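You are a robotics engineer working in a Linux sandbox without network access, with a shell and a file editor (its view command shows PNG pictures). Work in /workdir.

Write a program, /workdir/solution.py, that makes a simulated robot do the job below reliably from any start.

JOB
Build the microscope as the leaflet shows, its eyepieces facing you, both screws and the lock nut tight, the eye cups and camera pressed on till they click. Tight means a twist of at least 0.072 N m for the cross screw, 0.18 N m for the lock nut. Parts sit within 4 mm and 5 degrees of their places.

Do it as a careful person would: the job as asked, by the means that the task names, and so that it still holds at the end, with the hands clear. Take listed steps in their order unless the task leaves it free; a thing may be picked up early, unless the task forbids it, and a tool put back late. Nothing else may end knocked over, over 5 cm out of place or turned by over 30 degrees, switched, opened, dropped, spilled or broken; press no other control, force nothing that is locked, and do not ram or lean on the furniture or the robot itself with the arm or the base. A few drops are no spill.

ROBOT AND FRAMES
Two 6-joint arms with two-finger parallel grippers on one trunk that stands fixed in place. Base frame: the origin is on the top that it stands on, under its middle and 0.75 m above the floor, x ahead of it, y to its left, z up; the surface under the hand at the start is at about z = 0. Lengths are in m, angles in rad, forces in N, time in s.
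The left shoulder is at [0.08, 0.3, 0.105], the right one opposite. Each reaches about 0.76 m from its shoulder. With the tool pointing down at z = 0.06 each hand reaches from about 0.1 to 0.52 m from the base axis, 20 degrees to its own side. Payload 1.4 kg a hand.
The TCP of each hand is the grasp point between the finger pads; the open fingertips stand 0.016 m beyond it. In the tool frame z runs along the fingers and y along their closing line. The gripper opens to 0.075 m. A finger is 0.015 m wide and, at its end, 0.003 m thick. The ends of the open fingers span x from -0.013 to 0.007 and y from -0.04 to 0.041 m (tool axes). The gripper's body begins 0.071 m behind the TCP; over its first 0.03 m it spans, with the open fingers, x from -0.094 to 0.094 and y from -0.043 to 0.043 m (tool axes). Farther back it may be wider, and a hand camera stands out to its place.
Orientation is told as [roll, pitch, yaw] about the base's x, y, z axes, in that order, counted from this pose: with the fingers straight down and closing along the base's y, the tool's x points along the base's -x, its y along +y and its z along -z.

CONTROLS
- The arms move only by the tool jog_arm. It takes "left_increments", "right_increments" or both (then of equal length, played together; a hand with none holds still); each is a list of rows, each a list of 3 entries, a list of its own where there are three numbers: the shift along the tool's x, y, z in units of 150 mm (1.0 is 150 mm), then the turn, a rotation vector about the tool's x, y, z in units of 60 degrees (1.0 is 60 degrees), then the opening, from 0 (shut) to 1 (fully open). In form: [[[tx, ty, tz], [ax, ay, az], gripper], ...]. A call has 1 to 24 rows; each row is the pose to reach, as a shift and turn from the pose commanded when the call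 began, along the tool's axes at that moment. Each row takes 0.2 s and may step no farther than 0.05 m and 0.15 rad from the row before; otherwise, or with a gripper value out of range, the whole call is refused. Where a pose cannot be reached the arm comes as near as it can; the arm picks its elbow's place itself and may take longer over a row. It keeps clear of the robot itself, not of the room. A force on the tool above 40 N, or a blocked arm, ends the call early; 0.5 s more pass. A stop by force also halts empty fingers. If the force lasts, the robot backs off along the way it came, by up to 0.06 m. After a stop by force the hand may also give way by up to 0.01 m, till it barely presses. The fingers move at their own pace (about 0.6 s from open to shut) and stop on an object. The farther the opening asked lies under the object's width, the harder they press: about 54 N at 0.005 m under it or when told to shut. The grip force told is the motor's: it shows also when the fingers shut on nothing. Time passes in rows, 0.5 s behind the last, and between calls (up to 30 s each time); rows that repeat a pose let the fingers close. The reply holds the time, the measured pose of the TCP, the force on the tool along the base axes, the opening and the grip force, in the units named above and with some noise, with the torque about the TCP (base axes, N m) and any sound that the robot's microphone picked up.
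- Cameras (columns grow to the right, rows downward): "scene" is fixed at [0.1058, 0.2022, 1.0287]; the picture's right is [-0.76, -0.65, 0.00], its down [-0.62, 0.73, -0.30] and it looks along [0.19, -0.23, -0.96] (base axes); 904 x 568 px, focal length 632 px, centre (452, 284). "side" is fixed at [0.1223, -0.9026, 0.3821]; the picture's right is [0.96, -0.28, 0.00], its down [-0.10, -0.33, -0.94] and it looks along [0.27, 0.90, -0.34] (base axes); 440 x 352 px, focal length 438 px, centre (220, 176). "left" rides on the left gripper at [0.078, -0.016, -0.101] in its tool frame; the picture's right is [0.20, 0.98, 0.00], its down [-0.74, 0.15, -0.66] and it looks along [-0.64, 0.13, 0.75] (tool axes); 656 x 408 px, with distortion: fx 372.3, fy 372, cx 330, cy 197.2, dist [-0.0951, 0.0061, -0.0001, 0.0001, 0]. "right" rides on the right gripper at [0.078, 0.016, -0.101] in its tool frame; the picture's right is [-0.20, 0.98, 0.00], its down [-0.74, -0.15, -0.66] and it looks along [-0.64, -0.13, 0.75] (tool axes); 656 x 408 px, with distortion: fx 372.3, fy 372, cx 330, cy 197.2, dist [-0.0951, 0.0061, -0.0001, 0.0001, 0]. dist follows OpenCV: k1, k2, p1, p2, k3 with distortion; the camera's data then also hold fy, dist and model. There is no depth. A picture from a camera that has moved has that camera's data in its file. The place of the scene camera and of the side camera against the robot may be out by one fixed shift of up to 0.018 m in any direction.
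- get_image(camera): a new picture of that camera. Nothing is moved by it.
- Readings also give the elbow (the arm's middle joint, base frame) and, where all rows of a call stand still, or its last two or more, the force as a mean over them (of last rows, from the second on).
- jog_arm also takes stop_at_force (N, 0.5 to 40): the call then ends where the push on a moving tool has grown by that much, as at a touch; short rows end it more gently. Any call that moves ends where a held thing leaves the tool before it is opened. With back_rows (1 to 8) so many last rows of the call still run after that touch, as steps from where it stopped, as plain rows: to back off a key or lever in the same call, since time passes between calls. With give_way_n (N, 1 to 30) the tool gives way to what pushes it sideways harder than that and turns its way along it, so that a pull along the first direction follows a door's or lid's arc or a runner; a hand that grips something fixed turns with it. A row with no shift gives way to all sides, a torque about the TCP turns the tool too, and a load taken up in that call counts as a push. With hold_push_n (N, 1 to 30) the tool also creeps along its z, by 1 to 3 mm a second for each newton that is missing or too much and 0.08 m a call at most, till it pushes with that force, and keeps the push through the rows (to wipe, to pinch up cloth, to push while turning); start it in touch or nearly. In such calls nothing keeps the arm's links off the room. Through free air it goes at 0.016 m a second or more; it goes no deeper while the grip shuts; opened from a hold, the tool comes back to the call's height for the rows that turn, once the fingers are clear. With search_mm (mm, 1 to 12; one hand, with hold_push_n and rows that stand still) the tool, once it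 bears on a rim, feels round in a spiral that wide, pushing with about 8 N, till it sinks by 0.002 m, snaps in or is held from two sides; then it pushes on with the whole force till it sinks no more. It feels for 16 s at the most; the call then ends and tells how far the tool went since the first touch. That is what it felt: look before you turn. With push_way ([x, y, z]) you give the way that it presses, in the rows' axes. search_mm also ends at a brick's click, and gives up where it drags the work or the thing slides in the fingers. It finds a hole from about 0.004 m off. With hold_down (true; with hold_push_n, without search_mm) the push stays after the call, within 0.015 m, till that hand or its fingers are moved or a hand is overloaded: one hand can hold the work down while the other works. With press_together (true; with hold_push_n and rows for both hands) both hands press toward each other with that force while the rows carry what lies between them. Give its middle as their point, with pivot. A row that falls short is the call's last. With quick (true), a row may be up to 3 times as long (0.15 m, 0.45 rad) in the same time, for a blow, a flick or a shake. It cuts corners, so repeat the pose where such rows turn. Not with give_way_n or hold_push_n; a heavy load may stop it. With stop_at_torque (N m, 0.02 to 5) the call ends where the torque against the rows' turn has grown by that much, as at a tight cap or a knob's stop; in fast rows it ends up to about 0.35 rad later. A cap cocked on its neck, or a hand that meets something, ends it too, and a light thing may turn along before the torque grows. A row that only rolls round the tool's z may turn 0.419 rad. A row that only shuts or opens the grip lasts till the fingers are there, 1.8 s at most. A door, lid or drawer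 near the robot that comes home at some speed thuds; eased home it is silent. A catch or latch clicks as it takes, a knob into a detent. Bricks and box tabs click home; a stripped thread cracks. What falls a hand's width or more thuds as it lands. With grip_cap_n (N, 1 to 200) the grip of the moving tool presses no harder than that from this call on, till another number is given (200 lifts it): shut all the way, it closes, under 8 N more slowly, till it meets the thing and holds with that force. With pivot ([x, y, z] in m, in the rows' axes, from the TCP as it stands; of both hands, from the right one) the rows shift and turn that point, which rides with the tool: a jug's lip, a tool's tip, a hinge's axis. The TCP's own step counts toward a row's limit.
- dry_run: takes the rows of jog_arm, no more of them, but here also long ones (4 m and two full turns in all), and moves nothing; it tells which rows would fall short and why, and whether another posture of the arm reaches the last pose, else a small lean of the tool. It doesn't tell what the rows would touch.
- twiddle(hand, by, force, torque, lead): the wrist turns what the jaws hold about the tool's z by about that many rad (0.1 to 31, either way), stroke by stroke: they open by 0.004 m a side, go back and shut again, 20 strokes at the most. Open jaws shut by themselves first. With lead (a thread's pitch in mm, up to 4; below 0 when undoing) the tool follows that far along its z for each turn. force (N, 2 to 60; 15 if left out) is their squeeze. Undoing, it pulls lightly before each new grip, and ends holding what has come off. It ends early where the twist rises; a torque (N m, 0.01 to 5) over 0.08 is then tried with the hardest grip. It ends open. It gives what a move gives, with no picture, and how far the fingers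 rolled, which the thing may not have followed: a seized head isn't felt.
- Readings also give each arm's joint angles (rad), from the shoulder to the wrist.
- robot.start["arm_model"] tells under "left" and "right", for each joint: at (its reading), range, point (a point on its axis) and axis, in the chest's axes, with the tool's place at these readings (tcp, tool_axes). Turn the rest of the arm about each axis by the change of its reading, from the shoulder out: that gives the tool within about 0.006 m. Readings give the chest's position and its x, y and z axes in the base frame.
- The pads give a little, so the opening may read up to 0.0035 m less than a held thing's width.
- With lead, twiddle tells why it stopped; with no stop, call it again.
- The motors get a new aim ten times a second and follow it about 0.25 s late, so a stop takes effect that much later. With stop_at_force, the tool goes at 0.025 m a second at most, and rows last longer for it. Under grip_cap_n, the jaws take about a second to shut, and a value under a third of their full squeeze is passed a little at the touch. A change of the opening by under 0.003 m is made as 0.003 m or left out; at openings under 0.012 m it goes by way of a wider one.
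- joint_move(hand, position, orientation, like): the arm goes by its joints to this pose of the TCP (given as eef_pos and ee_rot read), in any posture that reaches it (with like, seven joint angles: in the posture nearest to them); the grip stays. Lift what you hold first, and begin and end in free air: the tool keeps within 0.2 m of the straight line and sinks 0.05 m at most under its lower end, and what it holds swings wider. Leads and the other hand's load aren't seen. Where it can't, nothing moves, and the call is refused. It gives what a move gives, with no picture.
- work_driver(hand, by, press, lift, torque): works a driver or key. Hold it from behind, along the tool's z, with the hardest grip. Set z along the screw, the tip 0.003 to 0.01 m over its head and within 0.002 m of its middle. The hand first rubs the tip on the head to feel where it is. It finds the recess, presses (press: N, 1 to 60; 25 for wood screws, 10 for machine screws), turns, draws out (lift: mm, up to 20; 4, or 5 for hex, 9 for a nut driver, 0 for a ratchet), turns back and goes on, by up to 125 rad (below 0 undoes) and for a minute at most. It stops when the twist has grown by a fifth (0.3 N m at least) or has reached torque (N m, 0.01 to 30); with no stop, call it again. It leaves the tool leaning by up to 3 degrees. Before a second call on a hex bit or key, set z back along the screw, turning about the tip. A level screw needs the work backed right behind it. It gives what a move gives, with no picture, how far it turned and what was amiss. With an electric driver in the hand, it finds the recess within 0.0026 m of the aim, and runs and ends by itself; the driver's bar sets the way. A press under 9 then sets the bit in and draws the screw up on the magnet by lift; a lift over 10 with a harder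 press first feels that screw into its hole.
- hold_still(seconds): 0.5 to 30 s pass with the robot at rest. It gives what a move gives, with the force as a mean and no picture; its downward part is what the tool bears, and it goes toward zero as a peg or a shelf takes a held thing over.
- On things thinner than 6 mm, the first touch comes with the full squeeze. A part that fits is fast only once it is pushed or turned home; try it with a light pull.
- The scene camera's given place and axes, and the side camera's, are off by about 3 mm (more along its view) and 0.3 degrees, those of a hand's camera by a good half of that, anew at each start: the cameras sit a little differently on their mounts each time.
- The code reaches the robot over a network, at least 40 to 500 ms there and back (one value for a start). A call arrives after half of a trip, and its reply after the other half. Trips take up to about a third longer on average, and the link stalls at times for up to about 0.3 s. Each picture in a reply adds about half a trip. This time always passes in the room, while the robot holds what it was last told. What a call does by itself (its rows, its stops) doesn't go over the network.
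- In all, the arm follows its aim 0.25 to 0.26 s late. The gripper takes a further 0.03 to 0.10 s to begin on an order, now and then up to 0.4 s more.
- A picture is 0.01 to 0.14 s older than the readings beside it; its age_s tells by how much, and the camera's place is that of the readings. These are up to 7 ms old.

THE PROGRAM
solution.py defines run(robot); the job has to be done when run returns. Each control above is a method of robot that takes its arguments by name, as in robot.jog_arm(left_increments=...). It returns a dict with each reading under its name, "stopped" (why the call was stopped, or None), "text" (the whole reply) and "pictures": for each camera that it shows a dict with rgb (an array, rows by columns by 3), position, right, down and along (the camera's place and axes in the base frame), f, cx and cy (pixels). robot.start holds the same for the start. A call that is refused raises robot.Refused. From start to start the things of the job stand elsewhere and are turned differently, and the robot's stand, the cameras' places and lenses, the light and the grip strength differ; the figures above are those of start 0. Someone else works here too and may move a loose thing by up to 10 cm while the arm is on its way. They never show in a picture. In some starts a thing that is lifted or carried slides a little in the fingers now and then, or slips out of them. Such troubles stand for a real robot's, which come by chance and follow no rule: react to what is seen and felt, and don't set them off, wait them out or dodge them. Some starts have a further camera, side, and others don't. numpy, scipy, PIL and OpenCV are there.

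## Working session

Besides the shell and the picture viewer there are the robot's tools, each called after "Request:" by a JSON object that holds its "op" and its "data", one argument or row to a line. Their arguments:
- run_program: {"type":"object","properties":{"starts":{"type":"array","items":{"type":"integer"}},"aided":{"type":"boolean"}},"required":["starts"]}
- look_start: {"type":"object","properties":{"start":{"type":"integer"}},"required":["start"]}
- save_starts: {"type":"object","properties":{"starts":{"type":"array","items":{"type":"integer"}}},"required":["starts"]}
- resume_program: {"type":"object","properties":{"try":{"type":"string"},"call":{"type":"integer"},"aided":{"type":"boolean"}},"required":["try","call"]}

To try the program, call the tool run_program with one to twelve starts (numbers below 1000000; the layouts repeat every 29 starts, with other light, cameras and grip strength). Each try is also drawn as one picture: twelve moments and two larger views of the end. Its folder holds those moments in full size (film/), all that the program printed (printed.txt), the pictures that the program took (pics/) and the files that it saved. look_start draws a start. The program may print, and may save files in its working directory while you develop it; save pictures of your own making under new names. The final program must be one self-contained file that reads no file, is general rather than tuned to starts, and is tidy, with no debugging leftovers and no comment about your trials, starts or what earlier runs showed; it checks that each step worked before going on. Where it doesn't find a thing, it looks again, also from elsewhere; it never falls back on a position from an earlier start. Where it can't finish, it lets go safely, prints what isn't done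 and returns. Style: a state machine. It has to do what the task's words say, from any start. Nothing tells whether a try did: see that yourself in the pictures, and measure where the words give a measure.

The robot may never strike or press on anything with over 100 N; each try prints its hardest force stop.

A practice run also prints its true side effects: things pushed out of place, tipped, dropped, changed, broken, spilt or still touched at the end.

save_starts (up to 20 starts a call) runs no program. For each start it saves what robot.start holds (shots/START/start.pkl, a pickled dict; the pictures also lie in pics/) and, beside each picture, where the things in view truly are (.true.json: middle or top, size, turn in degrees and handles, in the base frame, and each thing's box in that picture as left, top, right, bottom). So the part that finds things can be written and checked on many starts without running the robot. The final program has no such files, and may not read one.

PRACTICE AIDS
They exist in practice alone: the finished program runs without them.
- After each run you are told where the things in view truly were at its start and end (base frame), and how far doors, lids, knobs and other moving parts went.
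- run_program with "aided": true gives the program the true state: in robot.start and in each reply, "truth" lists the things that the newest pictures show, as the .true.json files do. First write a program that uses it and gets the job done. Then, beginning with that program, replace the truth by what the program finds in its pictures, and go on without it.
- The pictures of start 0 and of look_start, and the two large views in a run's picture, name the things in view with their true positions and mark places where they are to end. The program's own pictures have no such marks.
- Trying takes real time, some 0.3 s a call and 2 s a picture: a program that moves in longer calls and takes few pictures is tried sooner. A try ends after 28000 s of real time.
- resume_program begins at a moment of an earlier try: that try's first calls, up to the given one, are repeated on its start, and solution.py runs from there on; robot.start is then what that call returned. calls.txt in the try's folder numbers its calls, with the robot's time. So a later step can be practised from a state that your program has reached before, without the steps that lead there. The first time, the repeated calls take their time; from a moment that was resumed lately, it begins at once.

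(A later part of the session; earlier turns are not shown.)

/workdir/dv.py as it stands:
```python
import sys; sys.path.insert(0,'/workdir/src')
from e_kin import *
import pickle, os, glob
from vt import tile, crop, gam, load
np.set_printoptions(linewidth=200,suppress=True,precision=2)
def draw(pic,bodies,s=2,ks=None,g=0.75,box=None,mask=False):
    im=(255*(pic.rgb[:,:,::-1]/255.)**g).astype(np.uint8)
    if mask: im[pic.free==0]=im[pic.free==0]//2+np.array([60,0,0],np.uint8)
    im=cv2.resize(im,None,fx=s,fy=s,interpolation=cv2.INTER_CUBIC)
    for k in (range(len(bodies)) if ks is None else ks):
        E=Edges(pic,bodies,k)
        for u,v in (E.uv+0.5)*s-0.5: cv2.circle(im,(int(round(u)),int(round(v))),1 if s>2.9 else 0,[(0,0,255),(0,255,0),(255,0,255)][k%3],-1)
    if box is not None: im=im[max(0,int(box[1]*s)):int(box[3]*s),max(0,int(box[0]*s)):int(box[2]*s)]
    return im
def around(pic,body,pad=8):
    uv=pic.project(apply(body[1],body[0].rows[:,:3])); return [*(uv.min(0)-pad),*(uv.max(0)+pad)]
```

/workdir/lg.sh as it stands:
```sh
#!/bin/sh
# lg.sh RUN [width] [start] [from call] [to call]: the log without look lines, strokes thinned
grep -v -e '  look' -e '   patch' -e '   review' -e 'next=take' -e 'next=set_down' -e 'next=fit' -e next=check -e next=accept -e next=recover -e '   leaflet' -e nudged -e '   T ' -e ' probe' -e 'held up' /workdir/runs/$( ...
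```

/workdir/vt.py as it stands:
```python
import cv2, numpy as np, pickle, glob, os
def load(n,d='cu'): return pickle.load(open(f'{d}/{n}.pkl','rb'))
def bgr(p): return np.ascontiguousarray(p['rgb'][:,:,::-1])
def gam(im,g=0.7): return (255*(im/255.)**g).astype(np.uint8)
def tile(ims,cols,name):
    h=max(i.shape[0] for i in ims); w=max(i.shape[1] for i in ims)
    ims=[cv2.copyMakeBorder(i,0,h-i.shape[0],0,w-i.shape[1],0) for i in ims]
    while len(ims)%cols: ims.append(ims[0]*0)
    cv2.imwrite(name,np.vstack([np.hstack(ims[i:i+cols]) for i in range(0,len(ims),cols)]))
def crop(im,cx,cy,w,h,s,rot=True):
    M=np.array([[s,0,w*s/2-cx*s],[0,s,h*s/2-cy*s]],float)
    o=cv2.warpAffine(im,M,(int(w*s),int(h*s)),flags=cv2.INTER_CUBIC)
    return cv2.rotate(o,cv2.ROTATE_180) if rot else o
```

```bash
cd /workdir && cat src/l_fit.py
```

```text
from k_hands import *
# ---------------------------------------------------------------------------------------------
# Fitting a held part into or over its seat.


class Fitting:
    ASIDE = np.array([(0, 0), (0, 0), (0.9, 0), (-0.9, 0), (0, 0.9), (0, -0.9), (0, 0)]) * MM

    def __init__(self, hands, step, carrier, stance):
        self.hands, self.world, self.step, self.carrier, self.stance = hands, hands.world, step, carrier, stance
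        self.arm = hands.arms[stance.hand]
        self.thing, self.view = self.arm.held, None
        self.seat = step.seat @ min(step.kind.turns, key=lambda turn: norm(carrier.T @ step.seat @ turn - stance.T))

    @property
    def axis(self):
        return (self.carrier.T @ self.seat)[:3, 2]

    def goal(self, height, aside=(0, 0)):
        return self.carrier.T @ self.seat @ shift(*aside, height) @ ry(self.step.tilt) @ inv(self.thing.local)

    def offset(self):
        return twist(inv(self.carrier.T @ self.seat) @ self.thing.T)

    def look(self):
        """Near its seat, a part's shadow may be taken for it."""
        self.view = self.hands.look_at_load(self.arm, True)

    def slipped(self):
        slip = twist(self.thing.local @ self.stance.grip.T)
        return norm(slip[:3]) > (3 * MM if self.stance.grip.squash else 7 * MM) or abs(slip[4]) > 12 * DEG

    def look_in_touch(self):
        """The wrist bends under a load, and the part may slide in the fingers."""
        tool = self.arm.tool
        tool.loosen(40 * tool.wobble())
        self.thing.loosen(loosely(self.thing.shape, 0.4 * MM, 0.7))
        self.carrier.loosen(self.carrier.play / 2)
        self.look()
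        tool.loosen(40 * tool.wobble())

    def is_below(self, height):
        """Whether the part is seen to be in line with its seat and lower than a height."""
        self.look_in_touch()
        offset = self.offset()
        note("seen", offset - [0, 0, self.step.depth, 0, 0, 0], self.arm.force, height * 1000)
        strayed = self.carrier.spins and (self.view.lacks(self.carrier, 0.35) or offset[2] < -4 * MM)
        return offset[2] < height and norm(offset[:2]) < 4 * MM and not strayed

    def insert(self):
        arm, step = self.arm, self.step
        self.world.clicked = self.world.thudded = False
        arm.travel(arm.joints_for(self.goal(step.depth + HOVER)))
        view = self.hands.look_at_load(arm)
        note("load", self.thing.kind.name, view.quality.get(self.thing, 0.0), twist(self.thing.local @ self.stance.grip.T))
        if not view.lacks(self.thing, 0.3) and not self.slipped():
            arm.settle(self.goal(step.depth + HOVER), 2 * MM, self.thing.local[:3, 3], self.axis)
            if step.tilt:
                return self.dip()
            free = arm.force
            for attempt, aside in enumerate(self.ASIDE):
                self.hover(aside)
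                if (arm.force - free) @ self.axis > 11:
                    break
                if self.enter(attempt) and self.slide():
                    return
                self.back_off(9 * MM)
                if self.slipped():
                    break
            self.back_off(HOVER)
        if self.slipped():
            raise Trouble("the %s has slid in the fingers" % step.name)
        self.world.refused.append((arm.hand, arm.tool.q))
        raise Trouble("the %s does not go in" % step.name)

    def back_off(self, height):
        self.arm.glide([pose(self.axis * max(self.step.depth + height - self.offset()[2], height / 2)) @ self.arm.tool.T], 4 * MM)
        self.look_in_touch()

    def hover(self, aside):
        arm, depth = self.arm, self.step.depth
        arm.glide([self.goal(depth + 5 * MM, aside)], 4 * MM)
        for k in range(3):
            self.look()
            if k and norm(self.offset()[:2] - aside) < 0.45 * MM:
                break
            arm.settle(self.goal(depth + 2.7 * MM, aside), 0.3 * MM, self.thing.local[:3, 3], self.axis)
        note("hover", self.offset(), np.sqrt(np.diag(self.thing.doubt(self.carrier))), arm.force)

    def dip(self):
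        """Dips the low edge of a flat part into its seat and pushes it against the seat's wall, which centres it."""
        self.hover(np.array([-2.5, 0]) * MM)
        self.arm.keep_aim(self.arm.tool.T)
        self.arm.glide([self.goal(self.step.depth + z * MM, (x * MM, 0)) for x, z in ((-2.5, -0.3), (0, -1.3), (3, -2.5))], 1 * MM)
        self.look_in_touch()
        note("dipped", self.offset(), self.arm.force)

    def enter(self, attempt):
        """Brings the part's end into the seat. A part that stops on the rim is moved round on it, unless the seat would spin."""
        arm, step = self.arm, self.step
        way = min(step.depth - step.short, 5 * MM)
        arm.keep_aim(arm.tool.T)
        arm.glide([pose(self.axis * (step.depth - way - 2 * MM - self.offset()[2])) @ arm.tool.T], 1.5 * MM)
        note("probe", self.offset() - [0, 0, step.depth, 0, 0, 0], arm.force)
        height = step.depth - 0.55 * way
        if self.is_below(height):
            return True
        if self.carrier.spins and self.axis[2] < 0.9 or self.stance.grip.squash:
            return False
        self.wiggle(2 * MM)
        if self.is_below(height):
            return True
        if self.stance.grip.T[2, 3] < 45 * MM and step.depth > 10.5 * MM or attempt > 4:
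            self.feel_round(3)
            return self.is_below(height)
        return False

    def wiggle(self, radius):
        """Moves the part round in small circles under the light push that it has."""
        arm, (x, y) = self.arm, (self.carrier.T @ self.seat)[:3, :2].T
        turns = [(radius * min(k / 6, 1, (19 - k) / 2), k * math.pi / 4) for k in range(1, 20)]
        arm.play([pose(r * (x * math.cos(a) + y * math.sin(a))) @ arm.aim for r, a in turns])
        note("wiggled")

    def feel_round(self, millimetres):
        arm = self.arm
        arm.play([arm.aim] * 2, hold_push_n=6, push_way=(arm.aim[:3, :3].T @ -self.axis).tolist(), search_mm=millimetres)
        arm.aim = arm.told

    def slide(self):
        """Takes the part the rest of the way, and tells whether it got there. A long seat guides the part by itself."""
        arm, step = self.arm, self.step
        while self.offset()[2] > step.short + 0.018:
            height = self.offset()[2]
            arm.glide([pose(-self.axis * min(0.03, height - step.short - 0.008)) @ arm.tool.T], 6 * MM)
            self.look_in_touch()
            note("slid", self.offset(), arm.force)
            if self.offset()[2] > height - 5 * MM:
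                return height < min(0.045, step.depth - 0.02)
        if step.depth > 0.03:
            arm.glide([pose(-self.axis * (self.offset()[2] + 2 * MM)) @ arm.tool.T], 3 * MM)
            self.look_in_touch()
            return True
        if self.offset()[2] > step.short + 8 * MM:
            arm.glide([self.goal(step.short + 5 * MM)], 3 * MM)
            if not self.is_below(step.short + 9 * MM):
                return False
        arm.glide([self.goal(step.short - 2 * MM)], 3 * MM)
        return self.is_below(step.short + (2.5 if not step.clicks else 3.4 if self.axis[2] < 0.9 else 5) * MM)

    def straighten(self):
        """Turns a part that is in its seat to the right heading."""
        for _ in range(3):
            place = apply(self.thing.T, (0, 0, 0))
            self.arm.glide([about(place, nudge(np.r_[0, 0, 0, -self.axis * self.offset()[5]])) @ self.arm.tool.T], 2 * MM)
            self.arm.keep_aim(self.arm.tool.T)
            self.look_in_touch()
            note("straightened", self.offset(), self.arm.force)
            if abs(self.offset()[5]) < 1 * DEG:
                break

    def let_go(self):
        """A part that spins would be turned by a wrist that springs back, so the hand first eases off."""
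        arm, step = self.arm, self.step
        if step.spins:
            arm.glide([pose(self.axis * 0.5 * MM) @ arm.tool.T])
        self.hands.release(arm, self.stance, self.carrier)
        step.place(self.thing, self.carrier)
        self.hands.withdraw(arm, self.stance)


class Pressing:
    """Presses a part that sits on the head home with the fingertips."""

    OPENING, HEIGHT, FORCES = 26 * MM, 22 * MM, (5, 9, 13, 17, 21, 25, 29)

    def __init__(self, hands, step, thing):
        self.hands, self.step, self.thing, self.astray = hands, step, thing, False
        planner = Planner(hands.world, thing)
        stances = [s for s in planner.in_place() if planner.strain(s.hand, s.T @ shift(0, 0, self.HEIGHT) @ self.touching(s)) < math.inf]
        if not stances:
            raise Stuck("no hand has room to press the %s" % step.name)
        stance = min(stances, key=lambda s: s.cost + 10 * max(0.05 - self.room(s), 0) + 2 * abs((s.T @ s.grip.T)[:3, 2] @ thing.parent.T[:3, 0]))
        note("pressing", desc(stance), self.room(stance))
        self.arm = hands.use(stance.hand)
        thing.relabel(stance.T)
        self.touch = self.touching(stance)

    def touching(self, stance):
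        """The tool's pose against the part when the fingertips lie on its top."""
        corners = apply(stance.grip.T, TIP_CORNERS)
        tip = np.average(corners, 0, np.exp(-corners[:, 2] / MM))
        return pose(UP * self.thing.shape.high[2] - tip) @ stance.grip.T

    def room(self, stance):
        """How far the command stays from the joints' limits in a firm push."""
        tool = self.hands.world.tools[stance.hand]
        q = tool.rough_joints(stance.T @ shift(0, 0, 0.015) @ stance.grip.T)
        return -1.0 if q is None else joint_room(q + tool.leading(q, FINGERTIP, -24 * stance.T[:3, 2]))

    def goal(self, height):
        return self.thing.T @ shift(0, 0, height) @ self.touch

    def look(self):
        tool, head = self.arm.tool, self.thing.parent
        tool.loosen(40 * tool.wobble())
        head.loosen(head.play / 2)
        self.astray = self.hands.look(self.arm.hand).lacks(self.thing, 0.3)

    def run(self):
        """The fingertips creep ahead under the push, so each new try starts farther back."""
        arm, creep = self.arm, np.zeros(3)
        arm.travel(arm.joints_for(self.goal(self.HEIGHT)), self.OPENING)
        for _ in range(3):
            aside = -creep * min(1, 11 * MM / (norm(creep) + 1e-9))
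            for height, tolerance in ((12 * MM, 1.5 * MM), (4 * MM, 0.7 * MM)):
                self.hands.look(arm.hand)
                arm.glide([pose(aside) @ self.goal(height)], 5 * MM)
                arm.settle(pose(aside) @ self.goal(height), tolerance, FINGERTIP, self.thing.T[:3, 2])
            creep = self.push(aside) - aside
            if self.hands.world.clicked or self.astray or norm(creep) < 6 * MM:
                break
        arm.glide([self.goal(self.HEIGHT)])

    def push(self, aside):
        """Pushes harder and harder till the click is heard, and tells where on the part the fingertips were then.

        The push aims at the head's axis, or the head would spin."""
        arm, world = self.arm, self.hands.world
        start, axis, place = pose(aside) @ self.goal(-1 * MM), self.thing.T[:3, 2], self.thing.T[:3, 3]
        inward = unit((self.thing.parent.T[:3, 3] - apply(start, FINGERTIP)) * (1, 1, 0))
        way, against, pushes = inward * norm(axis[:2]) - UP * axis[2], np.zeros(3), []
        for force in self.FORCES:
            pushes += [arm.command(pose(against) @ start, way * (force - less)) for less in (4, 2, 0)]
            going = arm.play(pushes[-3:] + pushes[-1:] * 2)
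            self.look()
            drift, spot = self.thing.T[:3, 3] - place, apply(arm.tool.T - self.goal(0), FINGERTIP)
            drift, spot = (v - axis * (axis @ v) for v in (drift, spot))
            against -= 0.7 * drift
            note("pressed", force, self.step.offset(self.thing), drift * 1000, spot * 1000, arm.force)
            if world.clicked or self.astray or not going or max(norm(drift), norm(spot)) > 10 * MM:
                break
        arm.play(pushes[::-2] + [arm.command(pose(axis * height) @ start) for height in (0, 4 * MM, 10 * MM, 15 * MM)])
        return spot
```

```bash
cd /workdir && awk '$1>=634 && $1<=664' runs/080_start62/log.txt | cut -c1-220 | head -60; cat dev.py | head -120
```

```text
634   look lamp:272/0.88 colum:54/0.92 space:37/0.56
634 slid [0.4 0.9 21.2|0.4 -0.2 1.1] [0.4 -0.3 0]
636   look lamp:274/0.89 base:27/0.46 colum:67/0.44 space:36/0.98 head:61/0.01 screw:10/0.20
636 slid [0.1 -1.7 -6.4|-1.5 0.3 0.6] [0.3 0.2 0.3]
638   look lamp:274/0.88 base:47/0.52 colum:57/0.63 head:58/0.01 space:33/0.98 screw:8/0.08
641 == checkpoint ring lamp next=check t=1205 cpu=80
642   nudged binocular head 0.2801 0.7045 [-8.8 3.4 -10.2|0.1 1.4 1.4]
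642   look lamp:273/0.63 head:118/0.70 colum:87/0.87 space:14/0.79
642 result 0.6278 272.8 [5.6 0.4 0.0|0.7 -0.6 -2.9] [0.3 0.8 0.4|0.4 0.3 0.6]
646   look lamp:533/0.75 base:148/0.81 eyepi:92/0.90 disc:69/0.59 clip:56/0.84 space:39/0.78 clip:38/0.74 colum:42/0.78 arm:27/0.90 screw:6/0.67
646 result 0.7489 533.1 [6.1 0.3 0.6|1.0 -0.1 -3.5] [0.4 0.4 0.4|0.3 0.2 0.4]
646 TROUBLE the ring lamp is not home
646 == checkpoint ring lamp next=recover t=1212 cpu=81
646 == checkpoint ring lamp next=plan t=1212 cpu=81
646 == checkpoint ring lamp next=fetch t=1212 cpu=81
646 errand ring lamp ring lamp False r c1.5 l45 w36 h3 z25 r c0.5 l45 w36 h-0 z25 [0.46 -0.25]
646 == checkpoint ring lamp next=take t=1212 cpu=82
649   look base:160/0.84 lamp:456/0.77 block:107/0.89 space:76/0.80 colum:75/0.88 eyepi:63/0.87 disc:60/0.62 cup:52/0.96 eyepi:47/0.78 space:33/0.46 arm:29/0.84 clip:28/0.86 clip:19/0.98 barre:12/0.01 screw:8/0.89
653   look lamp:240/0.69 colum:85/0.75 head:77/0.82
656   look lamp:310/0.77 colum:72/0.86 head:45/0.84 base:11/0.69 space:24/0.76
660 grip ring lamp 0.0368 [-0.2 4.3 -0.2|-1.3 0.4 0.6]
662 == checkpoint ring lamp next=set_down t=1243 cpu=83
664   nudged ring lamp 0.2307 0.7869 [1.0 1.5 1.2|1.2 1.3 -8.6]
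664   look lamp:309/0.79 head:245/0.71 base:37/0.83 colum:8/0.89
664 load ring lamp [-1.2 1.3 0.5|5.2 -1.6 7.0]
# dev harness: call counting, checkpoints, overlays, truth
import sys,os,pickle,json,time,io
sys.path[:0]=['/workdir','/workdir/src']
import importlib
MODS=sorted(f[:-3] for f in os.listdir('/workdir/src') if f.endswith('.py'))
top=importlib.import_module(MODS[-1]); globals().update({k:v for k,v in vars(top).items() if not k.startswith('__')})
import dv
from t6 import KN,truth_pose,things_of,LEAF,desc
import resource
def fmt(x):
    if isinstance(x,np.ndarray):
        if x.shape==(6,): return '[%s|%s]'%(' '.join('%.1f'%(v*1e3) for v in x[:3]),' '.join('%.1f'%(v/DEG) for v in x[3:]))
        return '['+' '.join('%.3g'%v for v in x.ravel())+']'
    return '%.4g'%x if isinstance(x,float) else str(x)
class Rob:
    def __init__(s,robot): s.r,s.n,s.start,s.Refused,s.t,s.truth=robot,0,robot.start,robot.Refused,0,None; s.log=open('log.txt','w')
    def __getattr__(s,k):
        def f(**kw):
            s.n+=1; r=getattr(s.r,k)(**kw); s.t=r.get('time_s',s.t)
            if 'truth' in r: s.truth=things_of(r['truth'])
            ex=[l for l in r.get('text','').split('\n') if not l.startswith(('time_s','left_','right_','chest','stops so far')) and 'joints allow' not in l and (k!='get_image' or 'heard' in l or 'snap' in l)]
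            if ex: s.note('   !',' / '.join(ex)[:400])
            return r
        return f
    def note(s,*a): print(s.n,*map(fmt,a),file=s.log,flush=True)
R=[None]
def _note(*a): R[0].note(*a) if R[0] else print(*map(fmt,a))
for m in MODS:
    if hasattr(sys.modules[m],'note'): sys.modules[m].note=_note; sys.modules[m].desc=desc
note=_note
NAMED={}
for k,v in list(globals().items()):
    if isinstance(v,Kind):
        NAMED[k]=v; NAMED[k+'.s']=v.shape
        for i,g in enumerate(v.grips): NAMED[f'{k}.g{i}']=g
for i,st in enumerate(STEPS): NAMED[f'st{i}']=st
IDS={id(v):k for k,v in NAMED.items()}
class Pk(pickle.Pickler):
    def persistent_id(s,o): return 'robot' if isinstance(o,Rob) else 'blanks' if type(o) is dict and isinstance(o.get('right'),Picture) else IDS.get(id(o))
class Up(pickle.Unpickler):
    def persistent_load(s,k): return R[0] if k=='robot' else World.blanks if k=='blanks' else NAMED[k]
World.blanks={h:Picture(pickle.load(open('/workdir/shots/1/start.pkl','rb'))['pictures'][h]) for h in HANDS}
def save(obj,tag):
    os.makedirs('ck',exist_ok=True); Pk(open(f'ck/{R[0].n}.pkl','wb')).dump(obj); note('== checkpoint',tag,'t=%.0f cpu=%.0f'%(R[0].t,time.process_time()))
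def restore(path):
    if R[0] is not None: R[0].n=int(os.path.basename(path)[:-4])
    return Up(open(path,'rb')).load()
import zlib
_view,_follow=World.view,World.follow
def view(w,data,name):
    if R[0] is not None:
        f=io.BytesIO(); d=dict(data); d['rgb']=cv2.imencode('.png',np.asarray(d['rgb']))[1]; Pk(f).dump((w,d,name)); os.makedirs('o',exist_ok=True)
        open(f'o/{R[0].n or name}.z','wb').write(zlib.compress(f.getvalue(),1))
    return _view(w,data,name)
def brief(v): return ' '.join(f'{t.kind.name.split()[-1][:5]}:{v.amount[t]:.0f}/{q:.2f}' for t,q in v.quality.items())
def follow(w,v,*a,**k):
    _follow(w,v,*a,**k)
    if R[0] is not None: note('  look',brief(v))
    return v
World.view,World.follow=view,follow
def rundir(r):
    import glob; r=str(r); return glob.glob(f'/workdir/runs/{int(r.split("_")[0]):03d}_start{r.split("_")[1] if "_" in r else "*"}')[0]
def replay(r,n):
    while str(n).isdigit() and int(n)>0 and not os.path.exists(f'{rundir(r)}/o/{n}.z'): n=int(n)-1
    w,d,name=Up(io.BytesIO(zlib.decompress(open(f'{rundir(r)}/o/{n}.z','rb').read()))).load(); d['rgb']=cv2.imdecode(d['rgb'],1)
    return w,d,name
def start(robot):
    R[0]=Rob(robot); return R[0]
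def from_truth(w,truth):
    for t in truth:
        k=KN.get(t['name'])
        if k is None: continue
        T=truth_pose(t,k)
        if any(x.kind is k and norm(apply(x.T,k.shape.centre)-apply(T,k.shape.centre))<0.012 for x in w.known()): continue
        x=next((x for x in w.things if x.kind is k and not x.known),None)
        if x: x.put(T,1.5*MM,1.5 if k.folds or k is SCREW else .1)
import o_job,traceback
o_job.desc=desc
UPTO=[99]; CAP=[2300]
def _ck(job):
    job.trouble=job.__dict__.get('trouble')
    save(job,'%s next=%s'%(job.step and job.step.name,job.state and job.state.__name__))
    if len(job.built)-1>=UPTO[0] or R[0].n>CAP[0]: job.state=None
o_job.checkpoint=_ck
def go(robot,resume=None,upto=99,fix=None):
    rob=start(robot); UPTO[0]=upto
    try:
        job=restore(f'/workdir/runs/{resume[0]}/ck/{resume[1]}.pkl') if resume else Job(rob)
        if fix: job=fix(job,rob) or job
        job.run()
    except Exception: note(traceback.format_exc())
Lost.__reduce__=lambda s:(Lost,(s.thing,))
Arm.holding=0.0
World.clicked=False
Thing.rise=UP*HOVER
Thing.play=np.zeros((6,6))
Tool.slack=0.0
World.refused=[]
World.rng=np.random.default_rng(0)
if os.getcwd()=='/workdir' and os.path.exists('v/a.png'): os.remove('v/a.png')
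class RR: Refused=KeyError
World.thudded=False
Grip.squared=None
Grip.pull=None
Thing.misses=0
Thing.fallen=False
Arm.balks=0
```

```bash
cd /workdir && cat src/o_job.py
```

```text
from n_base import *
# ---------------------------------------------------------------------------------------------
# The job, as a state machine. Each state is a method that gives the next one.

SHADING_STEP, HEAD_STEP = (next(step for step in STEPS if step.kind is kind) for kind in (LAMP, HEAD))


class Job:
    MOST_TROUBLES, MOST_ERRANDS, MOST_TRIES = 12, 25, 4

    def __init__(self, robot):
        self.robot, self.hands = robot, Hands(robot)
        self.world = self.hands.world
        self.built, self.tries, self.undone = {"base": self.world.base}, collections.Counter(), []
        self.errand = self.trouble = None
        self.troubles = self.errands = 0
        self.state = self.survey

    @property
    def step(self):
        return next((step for step in STEPS if step.name not in self.built), None)

    @property
    def carrier(self):
        return self.built[self.step.carrier]

    @property
    def parts(self):
        """The things that may serve for the step in hand."""
        return [thing for thing in self.world.things if thing.kind is self.step.kind and thing not in self.built.values()]

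    @property
    def fitted(self):
        """The part that has been put in its place but not yet accepted."""
        return next((thing for thing in self.parts if thing.known and thing.parent is self.carrier), None)

    @property
    def askew(self):
        """The first step whose part may have spun out of line."""
        for step in STEPS:
            thing = self.built.get(step.name)
            if step.spins and thing and self.tries["straightening", step.name] < self.MOST_TRIES:
                if abs(step.offset(thing)[5]) + math.sqrt(thing.doubt(thing.parent)[5, 5]) > 3 * DEG:
                    return step
        return None

    @property
    def missed(self):
        """A part that may have been moved or knocked off, as pictures have lacked it."""
        tops = [t for t in self.built.values() if t.kind in (CLIP, CUP, CAMERA) and self.tries["verifying", t] < 1]
        return next((thing for thing in self.world.movable() + tops if thing.misses > 1 and thing.known), None)

    def step_of(self, thing):
        return next((step for step in STEPS if thing and self.built.get(step.name) is thing), None)

    def run(self):
        while self.state:
            try:
                self.state = self.state()
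            except (Trouble, self.robot.Refused) as trouble:
                note("TROUBLE", trouble)
                self.trouble, self.troubles = trouble, self.troubles + getattr(trouble, "weight", 1)
                self.state = self.recover if self.troubles < self.MOST_TROUBLES else self.give_up
            checkpoint(self)

    def survey(self):
        self.hands.survey()
        return self.plan

    def plan(self):
        world, step = self.world, self.step
        self.need([world.base])
        if self.missed:
            return self.verify
        if step is FACING_STEP and not self.fitted and world.askance() and self.errands < self.MOST_ERRANDS:
            return self.face
        if self.askew:
            return self.straighten
        if step is None:
            return self.finish
        if self.fitted:
            return self.check
        return self.stage if step.kind in (COLUMN, LONG, BARREL) else self.fetch

    def verify(self):
        """Looks for a missed part. A built one counts as come off only if it turns up on the table."""
        thing, step = self.missed, self.step_of(self.missed)
        self.tries["verifying", thing] += 1
        if step is None:
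            if not self.hands.finds_in_place(thing):
                raise Lost(thing)
        elif not self.hands.finds_in_seat(thing, step, self.built[step.carrier]):
            self.hands.find([thing], thing.T[:2, 3])
            if thing.known:
                del self.built[step.name]
            else:
                step.place(thing, self.built[step.carrier])
        thing.misses = 0
        return self.plan

    def stage(self):
        """Before the microscope grows, brings in the parts that would be out of reach in their turn."""
        for thing in sorted(self.world.movable(), key=lambda thing: self.tries["staging", thing]):
            if thing not in self.parts and self.tries["staging", thing] < 3 * self.MOST_TRIES and not stays_in_reach(self.world, thing):
                self.errand = rescue(self.world, thing)
                self.tries["staging", thing] += 1 if self.errand else self.MOST_TRIES
                note("errand staging", thing.kind.name, self.errand and (self.errand.thing.kind.name, desc(self.errand.pick), desc(self.errand.goal), self.errand.goal.T[:2, 3]))
                if self.errand:
                    return self.take
                self.hands.search_at(0.75 * thing.T[:3, 3] + 0.25 * ROOT["right"], 0.26)
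                return self.plan
        return self.fetch

    def fetch(self):
        self.need(self.parts)
        errand = (self.step.thread and self.tries["clearing"] < self.MOST_TRIES
                  and Turning(self.hands, self.step, self.carrier, self.parts[0]).clearing())
        self.tries["clearing"] += bool(errand)
        return self.start(errand or Fetching(self.world, self.step, self.carrier).errand(self.errands < 3))

    def need(self, things):
        if not any(thing.known for thing in things):
            self.hands.find(things[:1], things[0].T[:2, 3])
            if not things[0].known:
                raise Stuck("no %s is found" % things[0].kind.name)

    def start(self, errand):
        self.errand, self.errands = errand, self.errands + 1
        if errand is None or self.errands > self.MOST_ERRANDS:
            raise Stuck("there is no way to get at the %s" % self.step.name)
        note("errand", self.step.name, errand.thing.kind.name, errand.fits, desc(errand.pick), desc(errand.goal), errand.goal.T[:2, 3])
        return self.take

    def face(self):
        """Turns the base to face the robot, once the parts round it are cleared away."""
        facing = Facing(self.hands, self.built["column"])
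        errand = facing.clearing()
        if errand:
            return self.start(errand)
        self.errands += 1
        facing.stroke()
        if self.world.askance():
            return self.plan
        self.errands = self.troubles = 0
        self.tries["facing"] += 1
        return self.face if self.world.askance(8) and self.tries["facing"] < 3 else self.plan

    def take(self):
        if self.errand.pick.grip.pull is not None:
            self.hands.draw_in(self.errand.thing, self.errand.pick)
            return self.plan
        self.hands.pick(self.errand.thing, self.errand.pick)
        return self.fit if self.errand.fits else self.set_down

    def set_down(self):
        self.hands.put(self.errand.goal)
        return self.plan

    def fit(self):
        fitting = Fitting(self.hands, self.step, self.carrier, self.errand.goal)
        fitting.insert()
        fitting.let_go()
        self.trouble = None
        return self.check

    def check(self):
        """Looks whether the part sits in its place. One that doesn't is taken off and fitted anew."""
        step, thing = self.step, self.fitted
        self.hands.examine(thing, step)
        if self.askew:
            return self.straighten
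        if not step.is_home(thing):
            thing.loosen(loosely(thing.shape, 1 * MM, np.array([2, 2, 0.1])))
            self.hands.examine(thing, step, 2)
        if not step.is_home(thing):
            thing.rise = (self.carrier.T @ step.seat)[:3, 2] * (max(step.depth - step.offset(thing)[2], 0) + HOVER)
            thing.attach(None)
            raise Trouble("the %s is not home" % step.name)
        if step.clicks and not self.world.clicked:
            return self.press
        return self.turn if step.thread else self.accept

    def press(self):
        step, thing = self.step, self.fitted
        self.tries["pressing", step.name] += 1
        if self.tries["pressing", step.name] > self.MOST_TRIES:
            self.undone.append("the click of the " + step.name)
            return self.accept
        Pressing(self.hands, step, thing).run()
        HEAD_STEP.seat_in_belief(self.carrier)
        thing.loosen(spread(0.7 * MM, 0.1))
        return self.check

    def turn(self):
        Turning(self.hands, self.step, self.carrier, self.fitted).run(self.trouble is not None)
        return self.accept

    def accept(self):
        step, thing = self.step, self.fitted
        step.seat_in_belief(thing)
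        self.built[step.name], self.trouble, self.troubles, self.errands = thing, None, 0, 0
        self.world.refused.clear()
        self.world.thudded = False
        self.tries.clear()
        for other in self.built.values() if self.step is SHADING_STEP else ():
            other.loosen(other.spin())
        return self.plan

    def straighten(self):
        step = self.askew
        thing = self.built[step.name]
        self.tries["straightening", step.name] += 1
        self.hands.examine(thing, step, 1)
        stance = abs(step.offset(thing)[5]) > 2 * DEG and turning_stance(self.world, thing, -step.offset(thing)[5])
        note("straighten", step.name, step.offset(thing), stance and desc(stance))
        if stance:
            self.hands.seize(thing, stance)
            fitting = Fitting(self.hands, step, self.built[step.carrier], stance)
            fitting.straighten()
            fitting.let_go()
            self.hands.examine(thing, step, 1)
            step.seat_in_belief(thing)
        return self.plan

    def recover(self):
        if isinstance(self.trouble, Lost):
            self.seek(self.trouble.thing)
        elif isinstance(self.trouble, Stuck):
            self.world.refused.clear()
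            self.doubt_parts()
            self.hands.look_round()
        self.empty_hands()
        return self.plan

    def doubt_parts(self):
        for thing in self.parts if self.step else ():
            if thing.known and thing.loose and not self.hands.finds_in_place(thing):
                self.hands.forget(thing)

    def seek(self, thing):
        if thing not in self.built.values() or len(self.built) == 1:
            over_seat = thing.parent and thing in self.parts and norm((inv(self.carrier.T @ self.step.seat) @ thing.T)[:2, 3]) < 0.02
            self.hands.forget(thing)
            if not (over_seat and self.hands.finds_in_seat(thing, self.step, self.carrier)):
                self.hands.find([thing], thing.T[:2, 3])

    def empty_hands(self):
        """Puts a held part back where it came from; a built one is let go where it is."""
        for arm in self.hands.arms.values():
            step = self.step_of(arm.held)
            if step:
                arm.held.attach(self.built[step.carrier])
                arm.grip(min(arm.tool.width + 7 * MM, FULL))
            elif arm.held:
                self.hands.put_away(arm, self.errand.pick)

    def give_up(self):
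        for action in (self.empty_hands, self.hands.lower_and_open, self.hands.park_both):
            with contextlib.suppress(Trouble, self.robot.Refused):
                action()
        print("Stopped because %s." % self.trouble)
        return self.report

    def finish(self):
        self.hands.park_both()
        return self.report

    def report(self):
        for step in STEPS:
            if step.name not in self.built:
                self.undone.append("the " + step.name)
            elif step.spins and abs(step.offset(self.built[step.name])[5]) > 5 * DEG:
                self.undone.append("the heading of the " + step.name)
        print("Not done: %s." % ", ".join(self.undone) if self.undone else "The microscope is built.")


def run(robot):
    Job(robot).run()


def checkpoint(job):
    pass
```

```bash
cd /workdir && python3 ov.py 80_62 636 642 646 653 -s 1.0 2>&1 | tail -3; ./lg.sh 80 170 59 770 830 | head -30; ./lg.sh 80 170 68 790 850 | head -30
```

```text
642 lamp:273/0.63 head:118/0.70 colum:87/0.87 space:14/0.79
646 lamp:533/0.75 base:148/0.81 eyepi:92/0.90 disc:69/0.59 clip:56/0.84 space:39/0.78 clip:38/0.74 colum:42/0.78 arm:27/0.90 screw:6/0.67
653 lamp:240/0.69 colum:85/0.75 head:77/0.82
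787 hover [-0.2 -0.1 90.2|0.0 -0.2 0.1] [0.5 0.5 0.3|0.2 0.1 0.2] [2 1.4 -0.5]
789 seen [-0.7 0.7 -0.5|1.1 -0.3 -0.0] [-2.8 0.5 7.2] 84.75
790 wiggled
791 seen [0.1 1.2 -4.0|0.4 0.0 -0.3] [-2.6 0.8 2.8] 84.75
793 slid [-0.7 -0.3 55.6|0.8 -0.2 0.7] [-0.3 -0.3 0.8]
795 slid [-0.9 -2.5 28.7|0.8 -0.3 1.3] [1.5 -1.2 1.5]
797 slid [-0.8 -1.3 12.0|0.9 0.1 0.7] [1 -1.2 2.8]
803 result 0.7917 290.4 [0.4 0.0 6.3|1.2 -0.2 -0.0] [0.3 0.5 0.3|0.3 0.2 0.7]
807 result 0.797 528.8 [0.2 0.4 6.4|1.3 -0.4 -0.3] [0.3 0.3 0.4|0.3 0.2 0.4]
807 TROUBLE the ring lamp is not home
807 == ring lamp next=plan t=1537 cpu=72
807 == ring lamp next=fetch t=1537 cpu=72
807 errand ring lamp ring lamp True r c0.5 l45 w36 h-3 z19 r c4.9 l45 w36 h-2 z19 b2.0 [0.423 -0.382]
817 grip ring lamp 0.0355 [-1.1 0.5 -0.4|0.1 0.1 -0.6]
820 load ring lamp 0.8673 [1.0 0.0 0.3|0.1 -0.1 0.4]
791 load ring lamp 0.8606 [0.6 -0.0 -0.7|0.2 -3.6 0.3]
804 hover [0.0 0.2 90.4|-0.2 -0.1 0.2] [0.3 0.6 0.4|0.1 0.1 0.3] [0.4 0.4 -0.7]
806 seen [0.7 1.4 -0.9|0.8 -0.0 0.0] [-2.8 1.1 8.9] 84.75
807 wiggled
808 seen [0.9 2.4 -1.3|0.6 0.3 -0.2] [-2.4 0.7 8] 84.75
809    ! the right tool went since the first touch: [0.0, 0.0004, -0.0181] / stopped in row 2 (right hand): it sank and bears again, or is held from two sides
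810 seen [0.3 2.0 -18.3|0.5 1.0 -0.4] [-1.3 0.7 -3.4] 84.75
812 slid [-0.5 0.9 43.4|0.7 2.1 1.4] [0.2 2.3 0.8]
814 slid [-0.9 -0.1 18.5|-0.4 1.9 2.0] [-3.9 3.4 8.1]
816 slid [-0.5 -0.2 18.0|0.7 2.4 1.8] [-9 3.9 15.6]
820 result 0.2666 201.5 [0.0 0.0 0.0|0.0 0.0 0.0] [3.5 1.5 2.6|2.0 2.0 3.0]
823   sought ring lamp 0.3083 0.8534 [0.3 0.4 13.0|1.2 -1.0 0.8]
823 result 0.8524 465.7 [0.3 0.4 13.0|1.2 -1.1 0.8] [0.3 0.4 0.3|0.3 0.2 0.6]
825 result 0.8092 531.6 [0.1 0.5 12.9|1.3 -1.1 0.6] [0.3 0.3 0.4|0.2 0.2 0.4]
825 TROUBLE the ring lamp is not home
825 == ring lamp next=plan t=1487 cpu=83
825 == ring lamp next=fetch t=1487 cpu=83
825 errand ring lamp ring lamp True r c0.5 l45 w36 h-13 z19 r c4.8 l45 w36 h-13 z19 b2.0 [0.443 -0.318]
838 grip ring lamp 0.0356 [-0.1 0.3 0.7|-0.1 0.0 -0.4]
841 load ring lamp 0.8897 [0.0 -0.0 -0.8|-0.2 -0.3 0.5]
850 hover [0.0 -0.0 90.1|-0.4 0.1 -0.1] [0.2 0.4 0.3|0.1 0.1 0.3] [-2.1 -1.2 -4.4]
```

View /workdir/v/a.png

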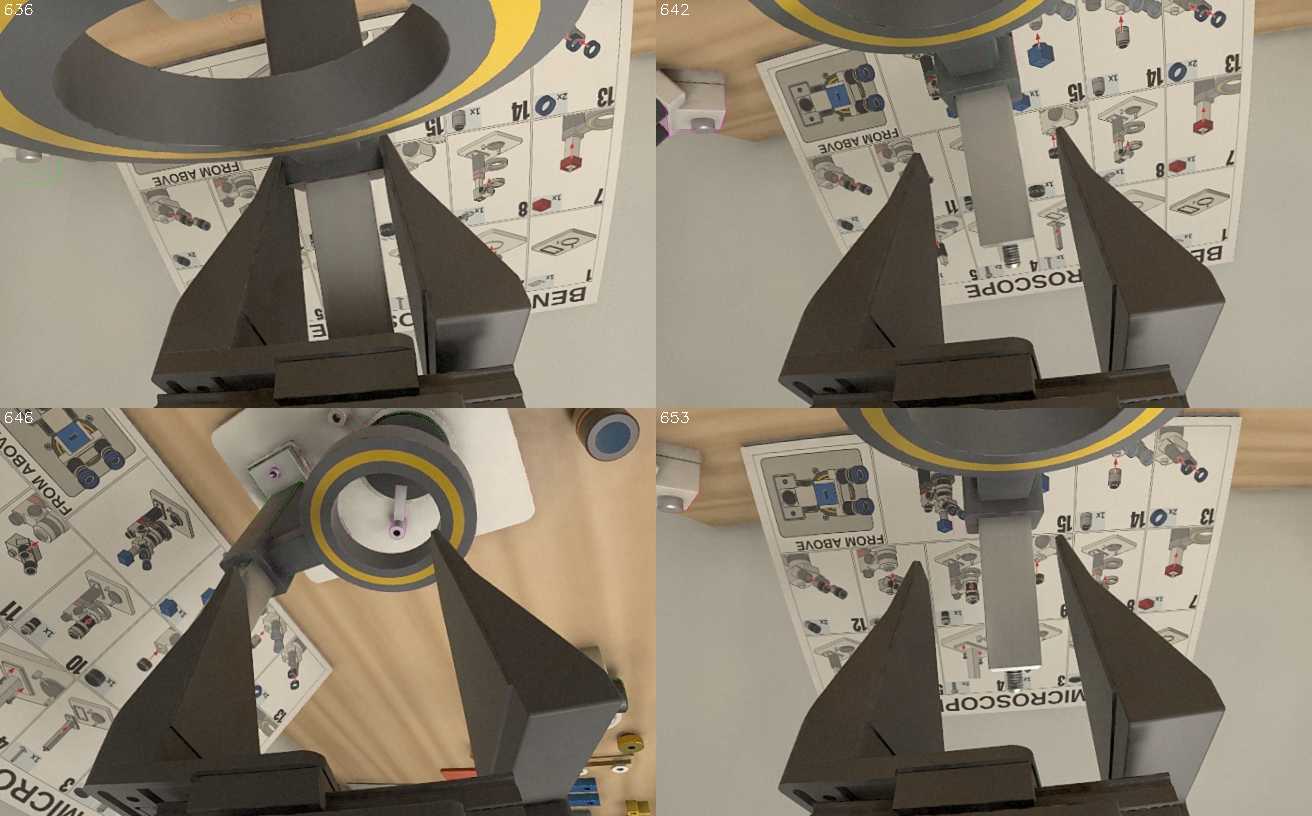

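```bash
cd /workdir && ./lg.sh 80 150 65 1480 1760 | grep -v "next=" | head -70; echo; ./lg.sh 80 150 70 1320 1375 | grep -v "next=" | head -20; echo;  ./lg.sh 80 150 79 1340 1390 | grep -v "next=" | head -20
```

```text
1483   sought binocular head 0.4945 0.5626 [0.0 0.0 0.0|0.0 0.0 0.0]
1484 hover [0.9 0.3 12.8|0.3 -0.2 -0.3] [0.3 0.3 0.3|0.3 0.3 1.8] [2.2 -1.1 0.9]
1486   sought binocular head 0.5884 0.6069 [0.0 0.0 0.0|0.0 0.0 0.0]
1486 seen [-0.5 2.6 -6.2|1.0 -0.2 0.3] [1 0.5 2] 7.25
1487 wiggled
1488   sought binocular head 0.5941 0.6022 [0.0 0.0 0.0|0.0 0.0 0.0]
1488 seen [-0.9 3.3 -6.0|1.1 -0.3 0.5] [-2 0.3 -2.9] 7.25
1490   sought binocular head 0.5849 0.6105 [0.0 0.0 0.0|0.0 0.0 0.0]
1495 hover [-1.2 -0.0 12.9|-0.3 -0.1 -0.1] [0.3 0.2 0.2|0.3 0.3 2.2] [-1.1 1.6 -3.7]
1497   sought binocular head 0.6218 0.6179 [0.0 0.0 0.0|0.0 0.0 0.0]
1497 seen [-0.8 2.2 -7.3|0.6 -0.1 1.3] [2.2 -0.4 1.8] 7.25
1498 wiggled
1499   sought binocular head 0.6082 0.6255 [0.0 0.0 0.0|0.0 0.0 0.0]
1499 seen [-0.7 2.9 -6.6|0.6 -0.1 1.7] [2.2 0.3 1.3] 7.25
1501   sought binocular head 0.5561 0.5578 [0.0 0.0 0.0|0.0 0.0 0.0]
1518 hover [-0.2 1.2 12.2|-0.3 -0.0 -0.0] [0.3 0.4 0.2|0.2 0.3 2.5] [1.4 0.9 0.8]
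1520   sought binocular head 0.6214 0.626 [0.0 0.0 0.0|0.0 0.0 0.0]
1520 seen [-0.7 2.3 -7.3|0.4 0.1 1.0] [0.2 -0.6 -1.9] 7.25
1521 wiggled
1522   sought binocular head 0.6091 0.631 [0.0 0.0 0.0|0.0 0.0 0.0]
1522 seen [-0.7 2.6 -7.5|0.6 0.1 1.3] [1.9 0.5 3.1] 7.25
1524   sought binocular head 0.5968 0.5733 [0.0 0.0 0.0|0.0 0.0 0.0]
1530 hover [-0.0 -1.0 13.0|-0.3 0.1 -0.5] [0.3 0.2 0.2|0.3 0.3 2.8] [-0.4 -0.1 -1.4]
1532   sought binocular head 0.6186 0.6079 [0.0 0.0 0.0|0.0 0.0 0.0]
1532 seen [-0.4 1.6 -8.2|0.6 0.3 0.6] [1.9 -0.8 3.4] 7.25
1533 wiggled
1534   sought binocular head 0.6044 0.6195 [0.0 0.0 0.0|0.0 0.0 0.0]
1534 seen [-0.3 2.3 -8.5|0.7 0.3 0.7] [-2.9 0.9 -5.3] 7.25
1535    ! the right tool went since the first touch: [-0.0004, -0.0002, 0.0001]
1536   sought binocular head 0.625 0.6302 [0.0 0.0 0.0|0.0 0.0 0.0]
1536 seen [-0.5 2.9 -10.9|0.7 -2.6 0.2] [-0.8 -0.8 8.7] 7.25
1538   sought binocular head 0.6506 0.5864 [0.0 0.0 0.0|0.0 0.0 0.0]
1544   sought binocular head 0.5781 0.6377 [0.0 0.0 0.0|0.0 0.0 0.0]
1558 hover [-0.1 0.0 12.8|-0.3 -0.1 -0.1] [0.4 0.4 0.3|0.2 0.3 3.1] [1.5 -1.6 2.2]
1560   sought binocular head 0.6073 0.623 [0.0 0.0 0.0|0.0 0.0 0.0]
1560 seen [-0.7 1.8 -8.3|0.4 0.2 0.8] [2.4 -0.4 1.2] 7.25
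1561 wiggled
1562 seen [0.5 -0.2 -8.8|0.0 -0.1 -0.3] [3.8 0 1.8] 7.25
1564   sought binocular head 0.5929 0.6014 [0.0 0.0 0.0|0.0 0.0 0.0]
1564 seen [-0.3 1.7 -10.8|0.5 -0.2 0.9] [2 0.3 0.8] 2.5
1566   sought binocular head 0.5993 0.5592 [0.0 0.0 0.0|0.0 0.0 0.0]
1568   sought binocular head 0.4438 0.5384 [0.0 0.0 0.0|0.0 0.0 0.0]
1568 TROUBLE the camera tube does not go in
1571 load camera tube [0.0 0.0 -0.1|-0.0 -0.2 0.0]
1573 put camera tube [1.1 0.5 0.5|-0.3 0.3 -0.1]
1577 errand camera tube camera tube True r c0.6 l33 w30 h-30 z27 r c1.5 l33 w30 h14 z27 b0.9 [0.353 -0.301]
1589 grip camera tube 0.0285 [-0.3 0.4 0.9|0.2 0.3 -0.4]
1593 load camera tube 0.8165 [0.3 0.1 -1.0|0.0 -0.2 -0.0]
1595   sought binocular head 0.5937 0.6415 [0.0 0.0 0.0|0.0 0.0 0.0]
1600   sought binocular head 0.6439 0.6651 [0.0 0.0 0.0|0.0 0.0 0.0]
1600 hover [-0.1 0.2 12.2|-0.2 0.2 -0.3] [0.4 0.3 0.3|0.3 0.3 0.5] [1.4 -0.9 1.7]
1602   sought binocular head 0.5791 0.6156 [0.0 0.0 0.0|0.0 0.0 0.0]
1602 seen [-1.1 -0.6 -6.2|-0.7 0.3 -0.7] [2.4 -1.1 1.9] 7.25
1603 wiggled
1604   sought binocular head 0.5845 0.6134 [0.0 0.0 0.0|0.0 0.0 0.0]
1604 seen [-0.6 -0.6 -5.2|-0.7 -0.3 -0.6] [-1.4 1.4 -3.2] 7.25
1606   sought binocular head 0.6264 0.6609 [0.0 0.0 0.0|0.0 0.0 0.0]
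1608   sought binocular head 0.6452 0.6126 [0.0 0.0 0.0|0.0 0.0 0.0]
1613   sought binocular head 0.6085 0.6301 [0.0 0.0 0.0|0.0 0.0 0.0]
1613 hover [-0.2 0.2 11.9|0.1 -0.1 -0.1] [0.4 0.4 0.5|0.3 0.5 1.3] [3 -1 4.5]
1615   sought binocular head 0.5978 0.6456 [0.0 0.0 0.0|0.0 0.0 0.0]
1615 seen [-0.6 -0.5 -6.4|-0.1 -0.4 0.1] [2.8 -1.5 3] 7.25
1616 wiggled
1617   sought binocular head 0.5982 0.642 [0.0 0.0 0.0|0.0 0.0 0.0]
1617 seen [-0.3 -0.4 -6.8|-0.3 -0.7 0.2] [-1.2 0.7 -2.2] 7.25
1621   sought binocular head 0.6511 0.6658 [0.0 0.0 0.0|0.0 0.0 0.0]
1626   sought binocular head 0.638 0.6431 [0.0 0.0 0.0|0.0 0.0 0.0]
1626 hover [1.0 -0.1 12.6|-0.2 0.2 -0.3] [0.4 0.3 0.4|0.3 0.4 1.8] [1.9 -1.3 1.5]
1628   sought binocular head 0.5857 0.6017 [0.0 0.0 0.0|0.0 0.0 0.0]
1628 seen [-0.4 -0.4 -7.7|-0.4 0.5 -0.4] [1.4 0.3 2.2] 7.25

1321 seen [-0.8 -0.2 -7.5|0.7 -0.7 -0.5] [-0.9 1.6 4.2] 3.4
1325   sought binocular head 0.6239 0.5787 [0.0 0.0 0.0|0.0 0.0 0.0]
1325 result 0.7719 181.6 [-0.3 0.2 0.5|-0.1 -0.0 0.0] [0.4 0.3 0.6|0.9 0.9 0.1]
1325 pressing r c0.6 l10 w34 h-15 z19 0.2139
1329   sought binocular head 0.5247 0.6171 [0.0 0.0 0.0|0.0 0.0 0.0]
1331   sought binocular head 0.5181 0.5624 [0.0 0.0 0.0|0.0 0.0 0.0]
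1337 pressed 5 [0.0 0.2 0.1|-0.4 0.0 0.0] [-0.511 2.15 -0.765] [-0.408 1.59 -0.595] [-6.3 -2.4 8.1]
1338    ! heard: snap
1339   sought binocular head 0.4649 0.5362 [0.0 0.0 0.0|0.0 0.0 0.0]
1339 pressed 9 [0.1 0.1 0.1|-0.4 -0.1 0.0] [-0.232 1.04 -0.355] [0.144 -0.042 0.148] [-17 -2.6 19.6]
1342   sought binocular head 0.5853 0.5881 [0.0 0.0 0.0|0.0 0.0 0.0]
1342 result 0.7062 202.1 [0.6 1.2 -0.4|-0.4 -0.0 0.0] [0.5 0.4 0.5|0.4 0.4 0.2]
1343   sought binocular head 0.5807 0.581 [0.0 0.0 0.0|0.0 0.0 0.0]
1343   sought binocular head 0.5807 0.6775 [0.0 0.0 0.0|0.0 0.0 0.0]
1343 result 0.2929 71.14 [-0.1 0.2 0.2|-0.5 -0.0 2.9] [0.2 0.2 0.2|0.2 0.3 0.5]
1344   sought binocular head 0.5526 0.577 [0.0 0.0 0.0|0.0 0.0 0.0]
1344   sought binocular head 0.5526 0.6765 [0.0 0.0 0.0|0.0 0.0 0.0]
1344 result 0.2827 73.71 [-0.1 0.2 0.1|-0.5 -0.0 2.9] [0.2 0.2 0.2|0.2 0.3 0.5]
1345   sought binocular head 0.5575 0.6 [0.0 0.0 0.0|0.0 0.0 0.0]
1345   sought binocular head 0.5575 0.6698 [0.0 0.0 0.0|0.0 0.0 0.0]

1341 result 0.7675 192.9 [0.4 -0.1 1.7|-0.5 0.5 -0.0] [0.3 0.4 0.5|0.8 0.8 0.1]
1341 pressing r c0.6 l0 w34 h-1 z19 0.3016
1351 pressed 5 [0.1 -0.4 1.6|0.5 0.2 -0.0] [0.0353 -0.136 0.038] [0.525 -2.18 0.569] [-4.4 1.6 6.9]
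1352    ! heard: snap
1353 pressed 9 [0.1 -0.5 1.6|0.6 -0.0 -0.0] [0.0934 0.474 0.0847] [0.784 -2.72 0.84] [-15.3 6.4 17.1]
1356 result 0.7776 174.8 [-0.5 -0.2 1.8|0.6 -0.1 -0.0] [0.3 0.3 0.4|0.4 0.4 0.2]
1356 errand right eye cup eye cup True r c1.0 l20 w34 h-90^ z18 r c1.3 l20 w34 h-32^ z18 b0.5 [0.267 -0.421]
1363 TROUBLE the eye cup is not in its place
1365 errand right eye cup eye cup True r c0.8 l10 w34 h-90^ z19 r c1.1 l10 w34 h-17 z19 b0.5 [0.267 -0.421]
1368    rests eye cup 1.601 1.601 [-6.29e-06 4.61e-06 1] [-6.29e-06 4.61e-06 1]
1374    ! stopped in row 1 (right hand): the held thing left the tool
1374 grip eye cup 0.0312 [-0.0 -0.1 0.3|0.1 -0.0 -0.2]
1378   sought binocular head 0.3536 0.513 [0.0 0.0 0.0|0.0 0.0 0.0]
1378 load eye cup 0.7859 [-0.2 0.0 -0.3|-0.1 -0.2 0.0]
1380   sought binocular head 0.3564 0.5159 [0.0 0.0 0.0|0.0 0.0 0.0]
1389   sought binocular head 0.3635 0.5452 [0.0 0.0 0.0|0.0 0.0 0.0]
1389 hover [-0.4 0.1 10.1|-0.0 0.1 0.2] [0.3 0.3 0.4|0.4 0.3 0.5] [0.7 0.4 2.4]
```

```bash
cd /workdir && awk '$1>=1478 && $1<=1490' runs/080_start65/log.txt | cut -c1-160 | head -24; python3 ov.py 80_65 1484 1486 1562 1602 -s 1.0 2>&1 | tail -4
```

```text
1478   look cup:78/0.68 head:65/0.17 tube:56/0.74 cup:38/0.59 eyepi:27/0.72 eyepi:8/0.79
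1478   sought binocular head 0.5212 0.5921 [0.0 0.0 0.0|0.0 0.0 0.0]
1481    held up [0.815 0.835 0.763]
1483   look head:74/0.19 cup:73/0.71 tube:56/0.70 cup:28/0.63 eyepi:24/0.72
1483   sought binocular head 0.4945 0.5626 [0.0 0.0 0.0|0.0 0.0 0.0]
1484 hover [0.9 0.3 12.8|0.3 -0.2 -0.3] [0.3 0.3 0.3|0.3 0.3 1.8] [2.2 -1.1 0.9]
1485 probe [0.7 0.5 -6.9|0.4 -0.2 -0.5] [1 0.5 2]
1486   look cup:102/0.74 cup:57/0.73 tube:56/0.63 head:52/0.12 eyepi:35/0.53 eyepi:17/0.77
1486   sought binocular head 0.5884 0.6069 [0.0 0.0 0.0|0.0 0.0 0.0]
1486 seen [-0.5 2.6 -6.2|1.0 -0.2 0.3] [1 0.5 2] 7.25
1487 wiggled
1488   look cup:100/0.73 cup:58/0.75 tube:56/0.64 head:53/0.17 eyepi:35/0.50 eyepi:17/0.74
1488   sought binocular head 0.5941 0.6022 [0.0 0.0 0.0|0.0 0.0 0.0]
1488 seen [-0.9 3.3 -6.0|1.1 -0.3 0.5] [-2 0.3 -2.9] 7.25
1490   look head:79/0.44 cup:62/0.75 tube:56/0.74 eyepi:20/0.65 cup:17/0.63
1490   sought binocular head 0.5849 0.6105 [0.0 0.0 0.0|0.0 0.0 0.0]
1484 head:74/0.19 cup:73/0.71 tube:56/0.85 cup:28/0.63 eyepi:24/0.72
1486 cup:102/0.74 cup:57/0.73 tube:56/0.63 head:52/0.12 eyepi:35/0.53 eyepi:17/0.77
1562 cup:90/0.73 head:59/0.49 cup:53/0.66 tube:54/0.75 eyepi:36/0.71 eyepi:17/0.40
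1602 cup:77/0.71 cup:76/0.61 tube:59/0.81 head:41/0.15 eyepi:25/0.66 eyepi:21/0.73
```

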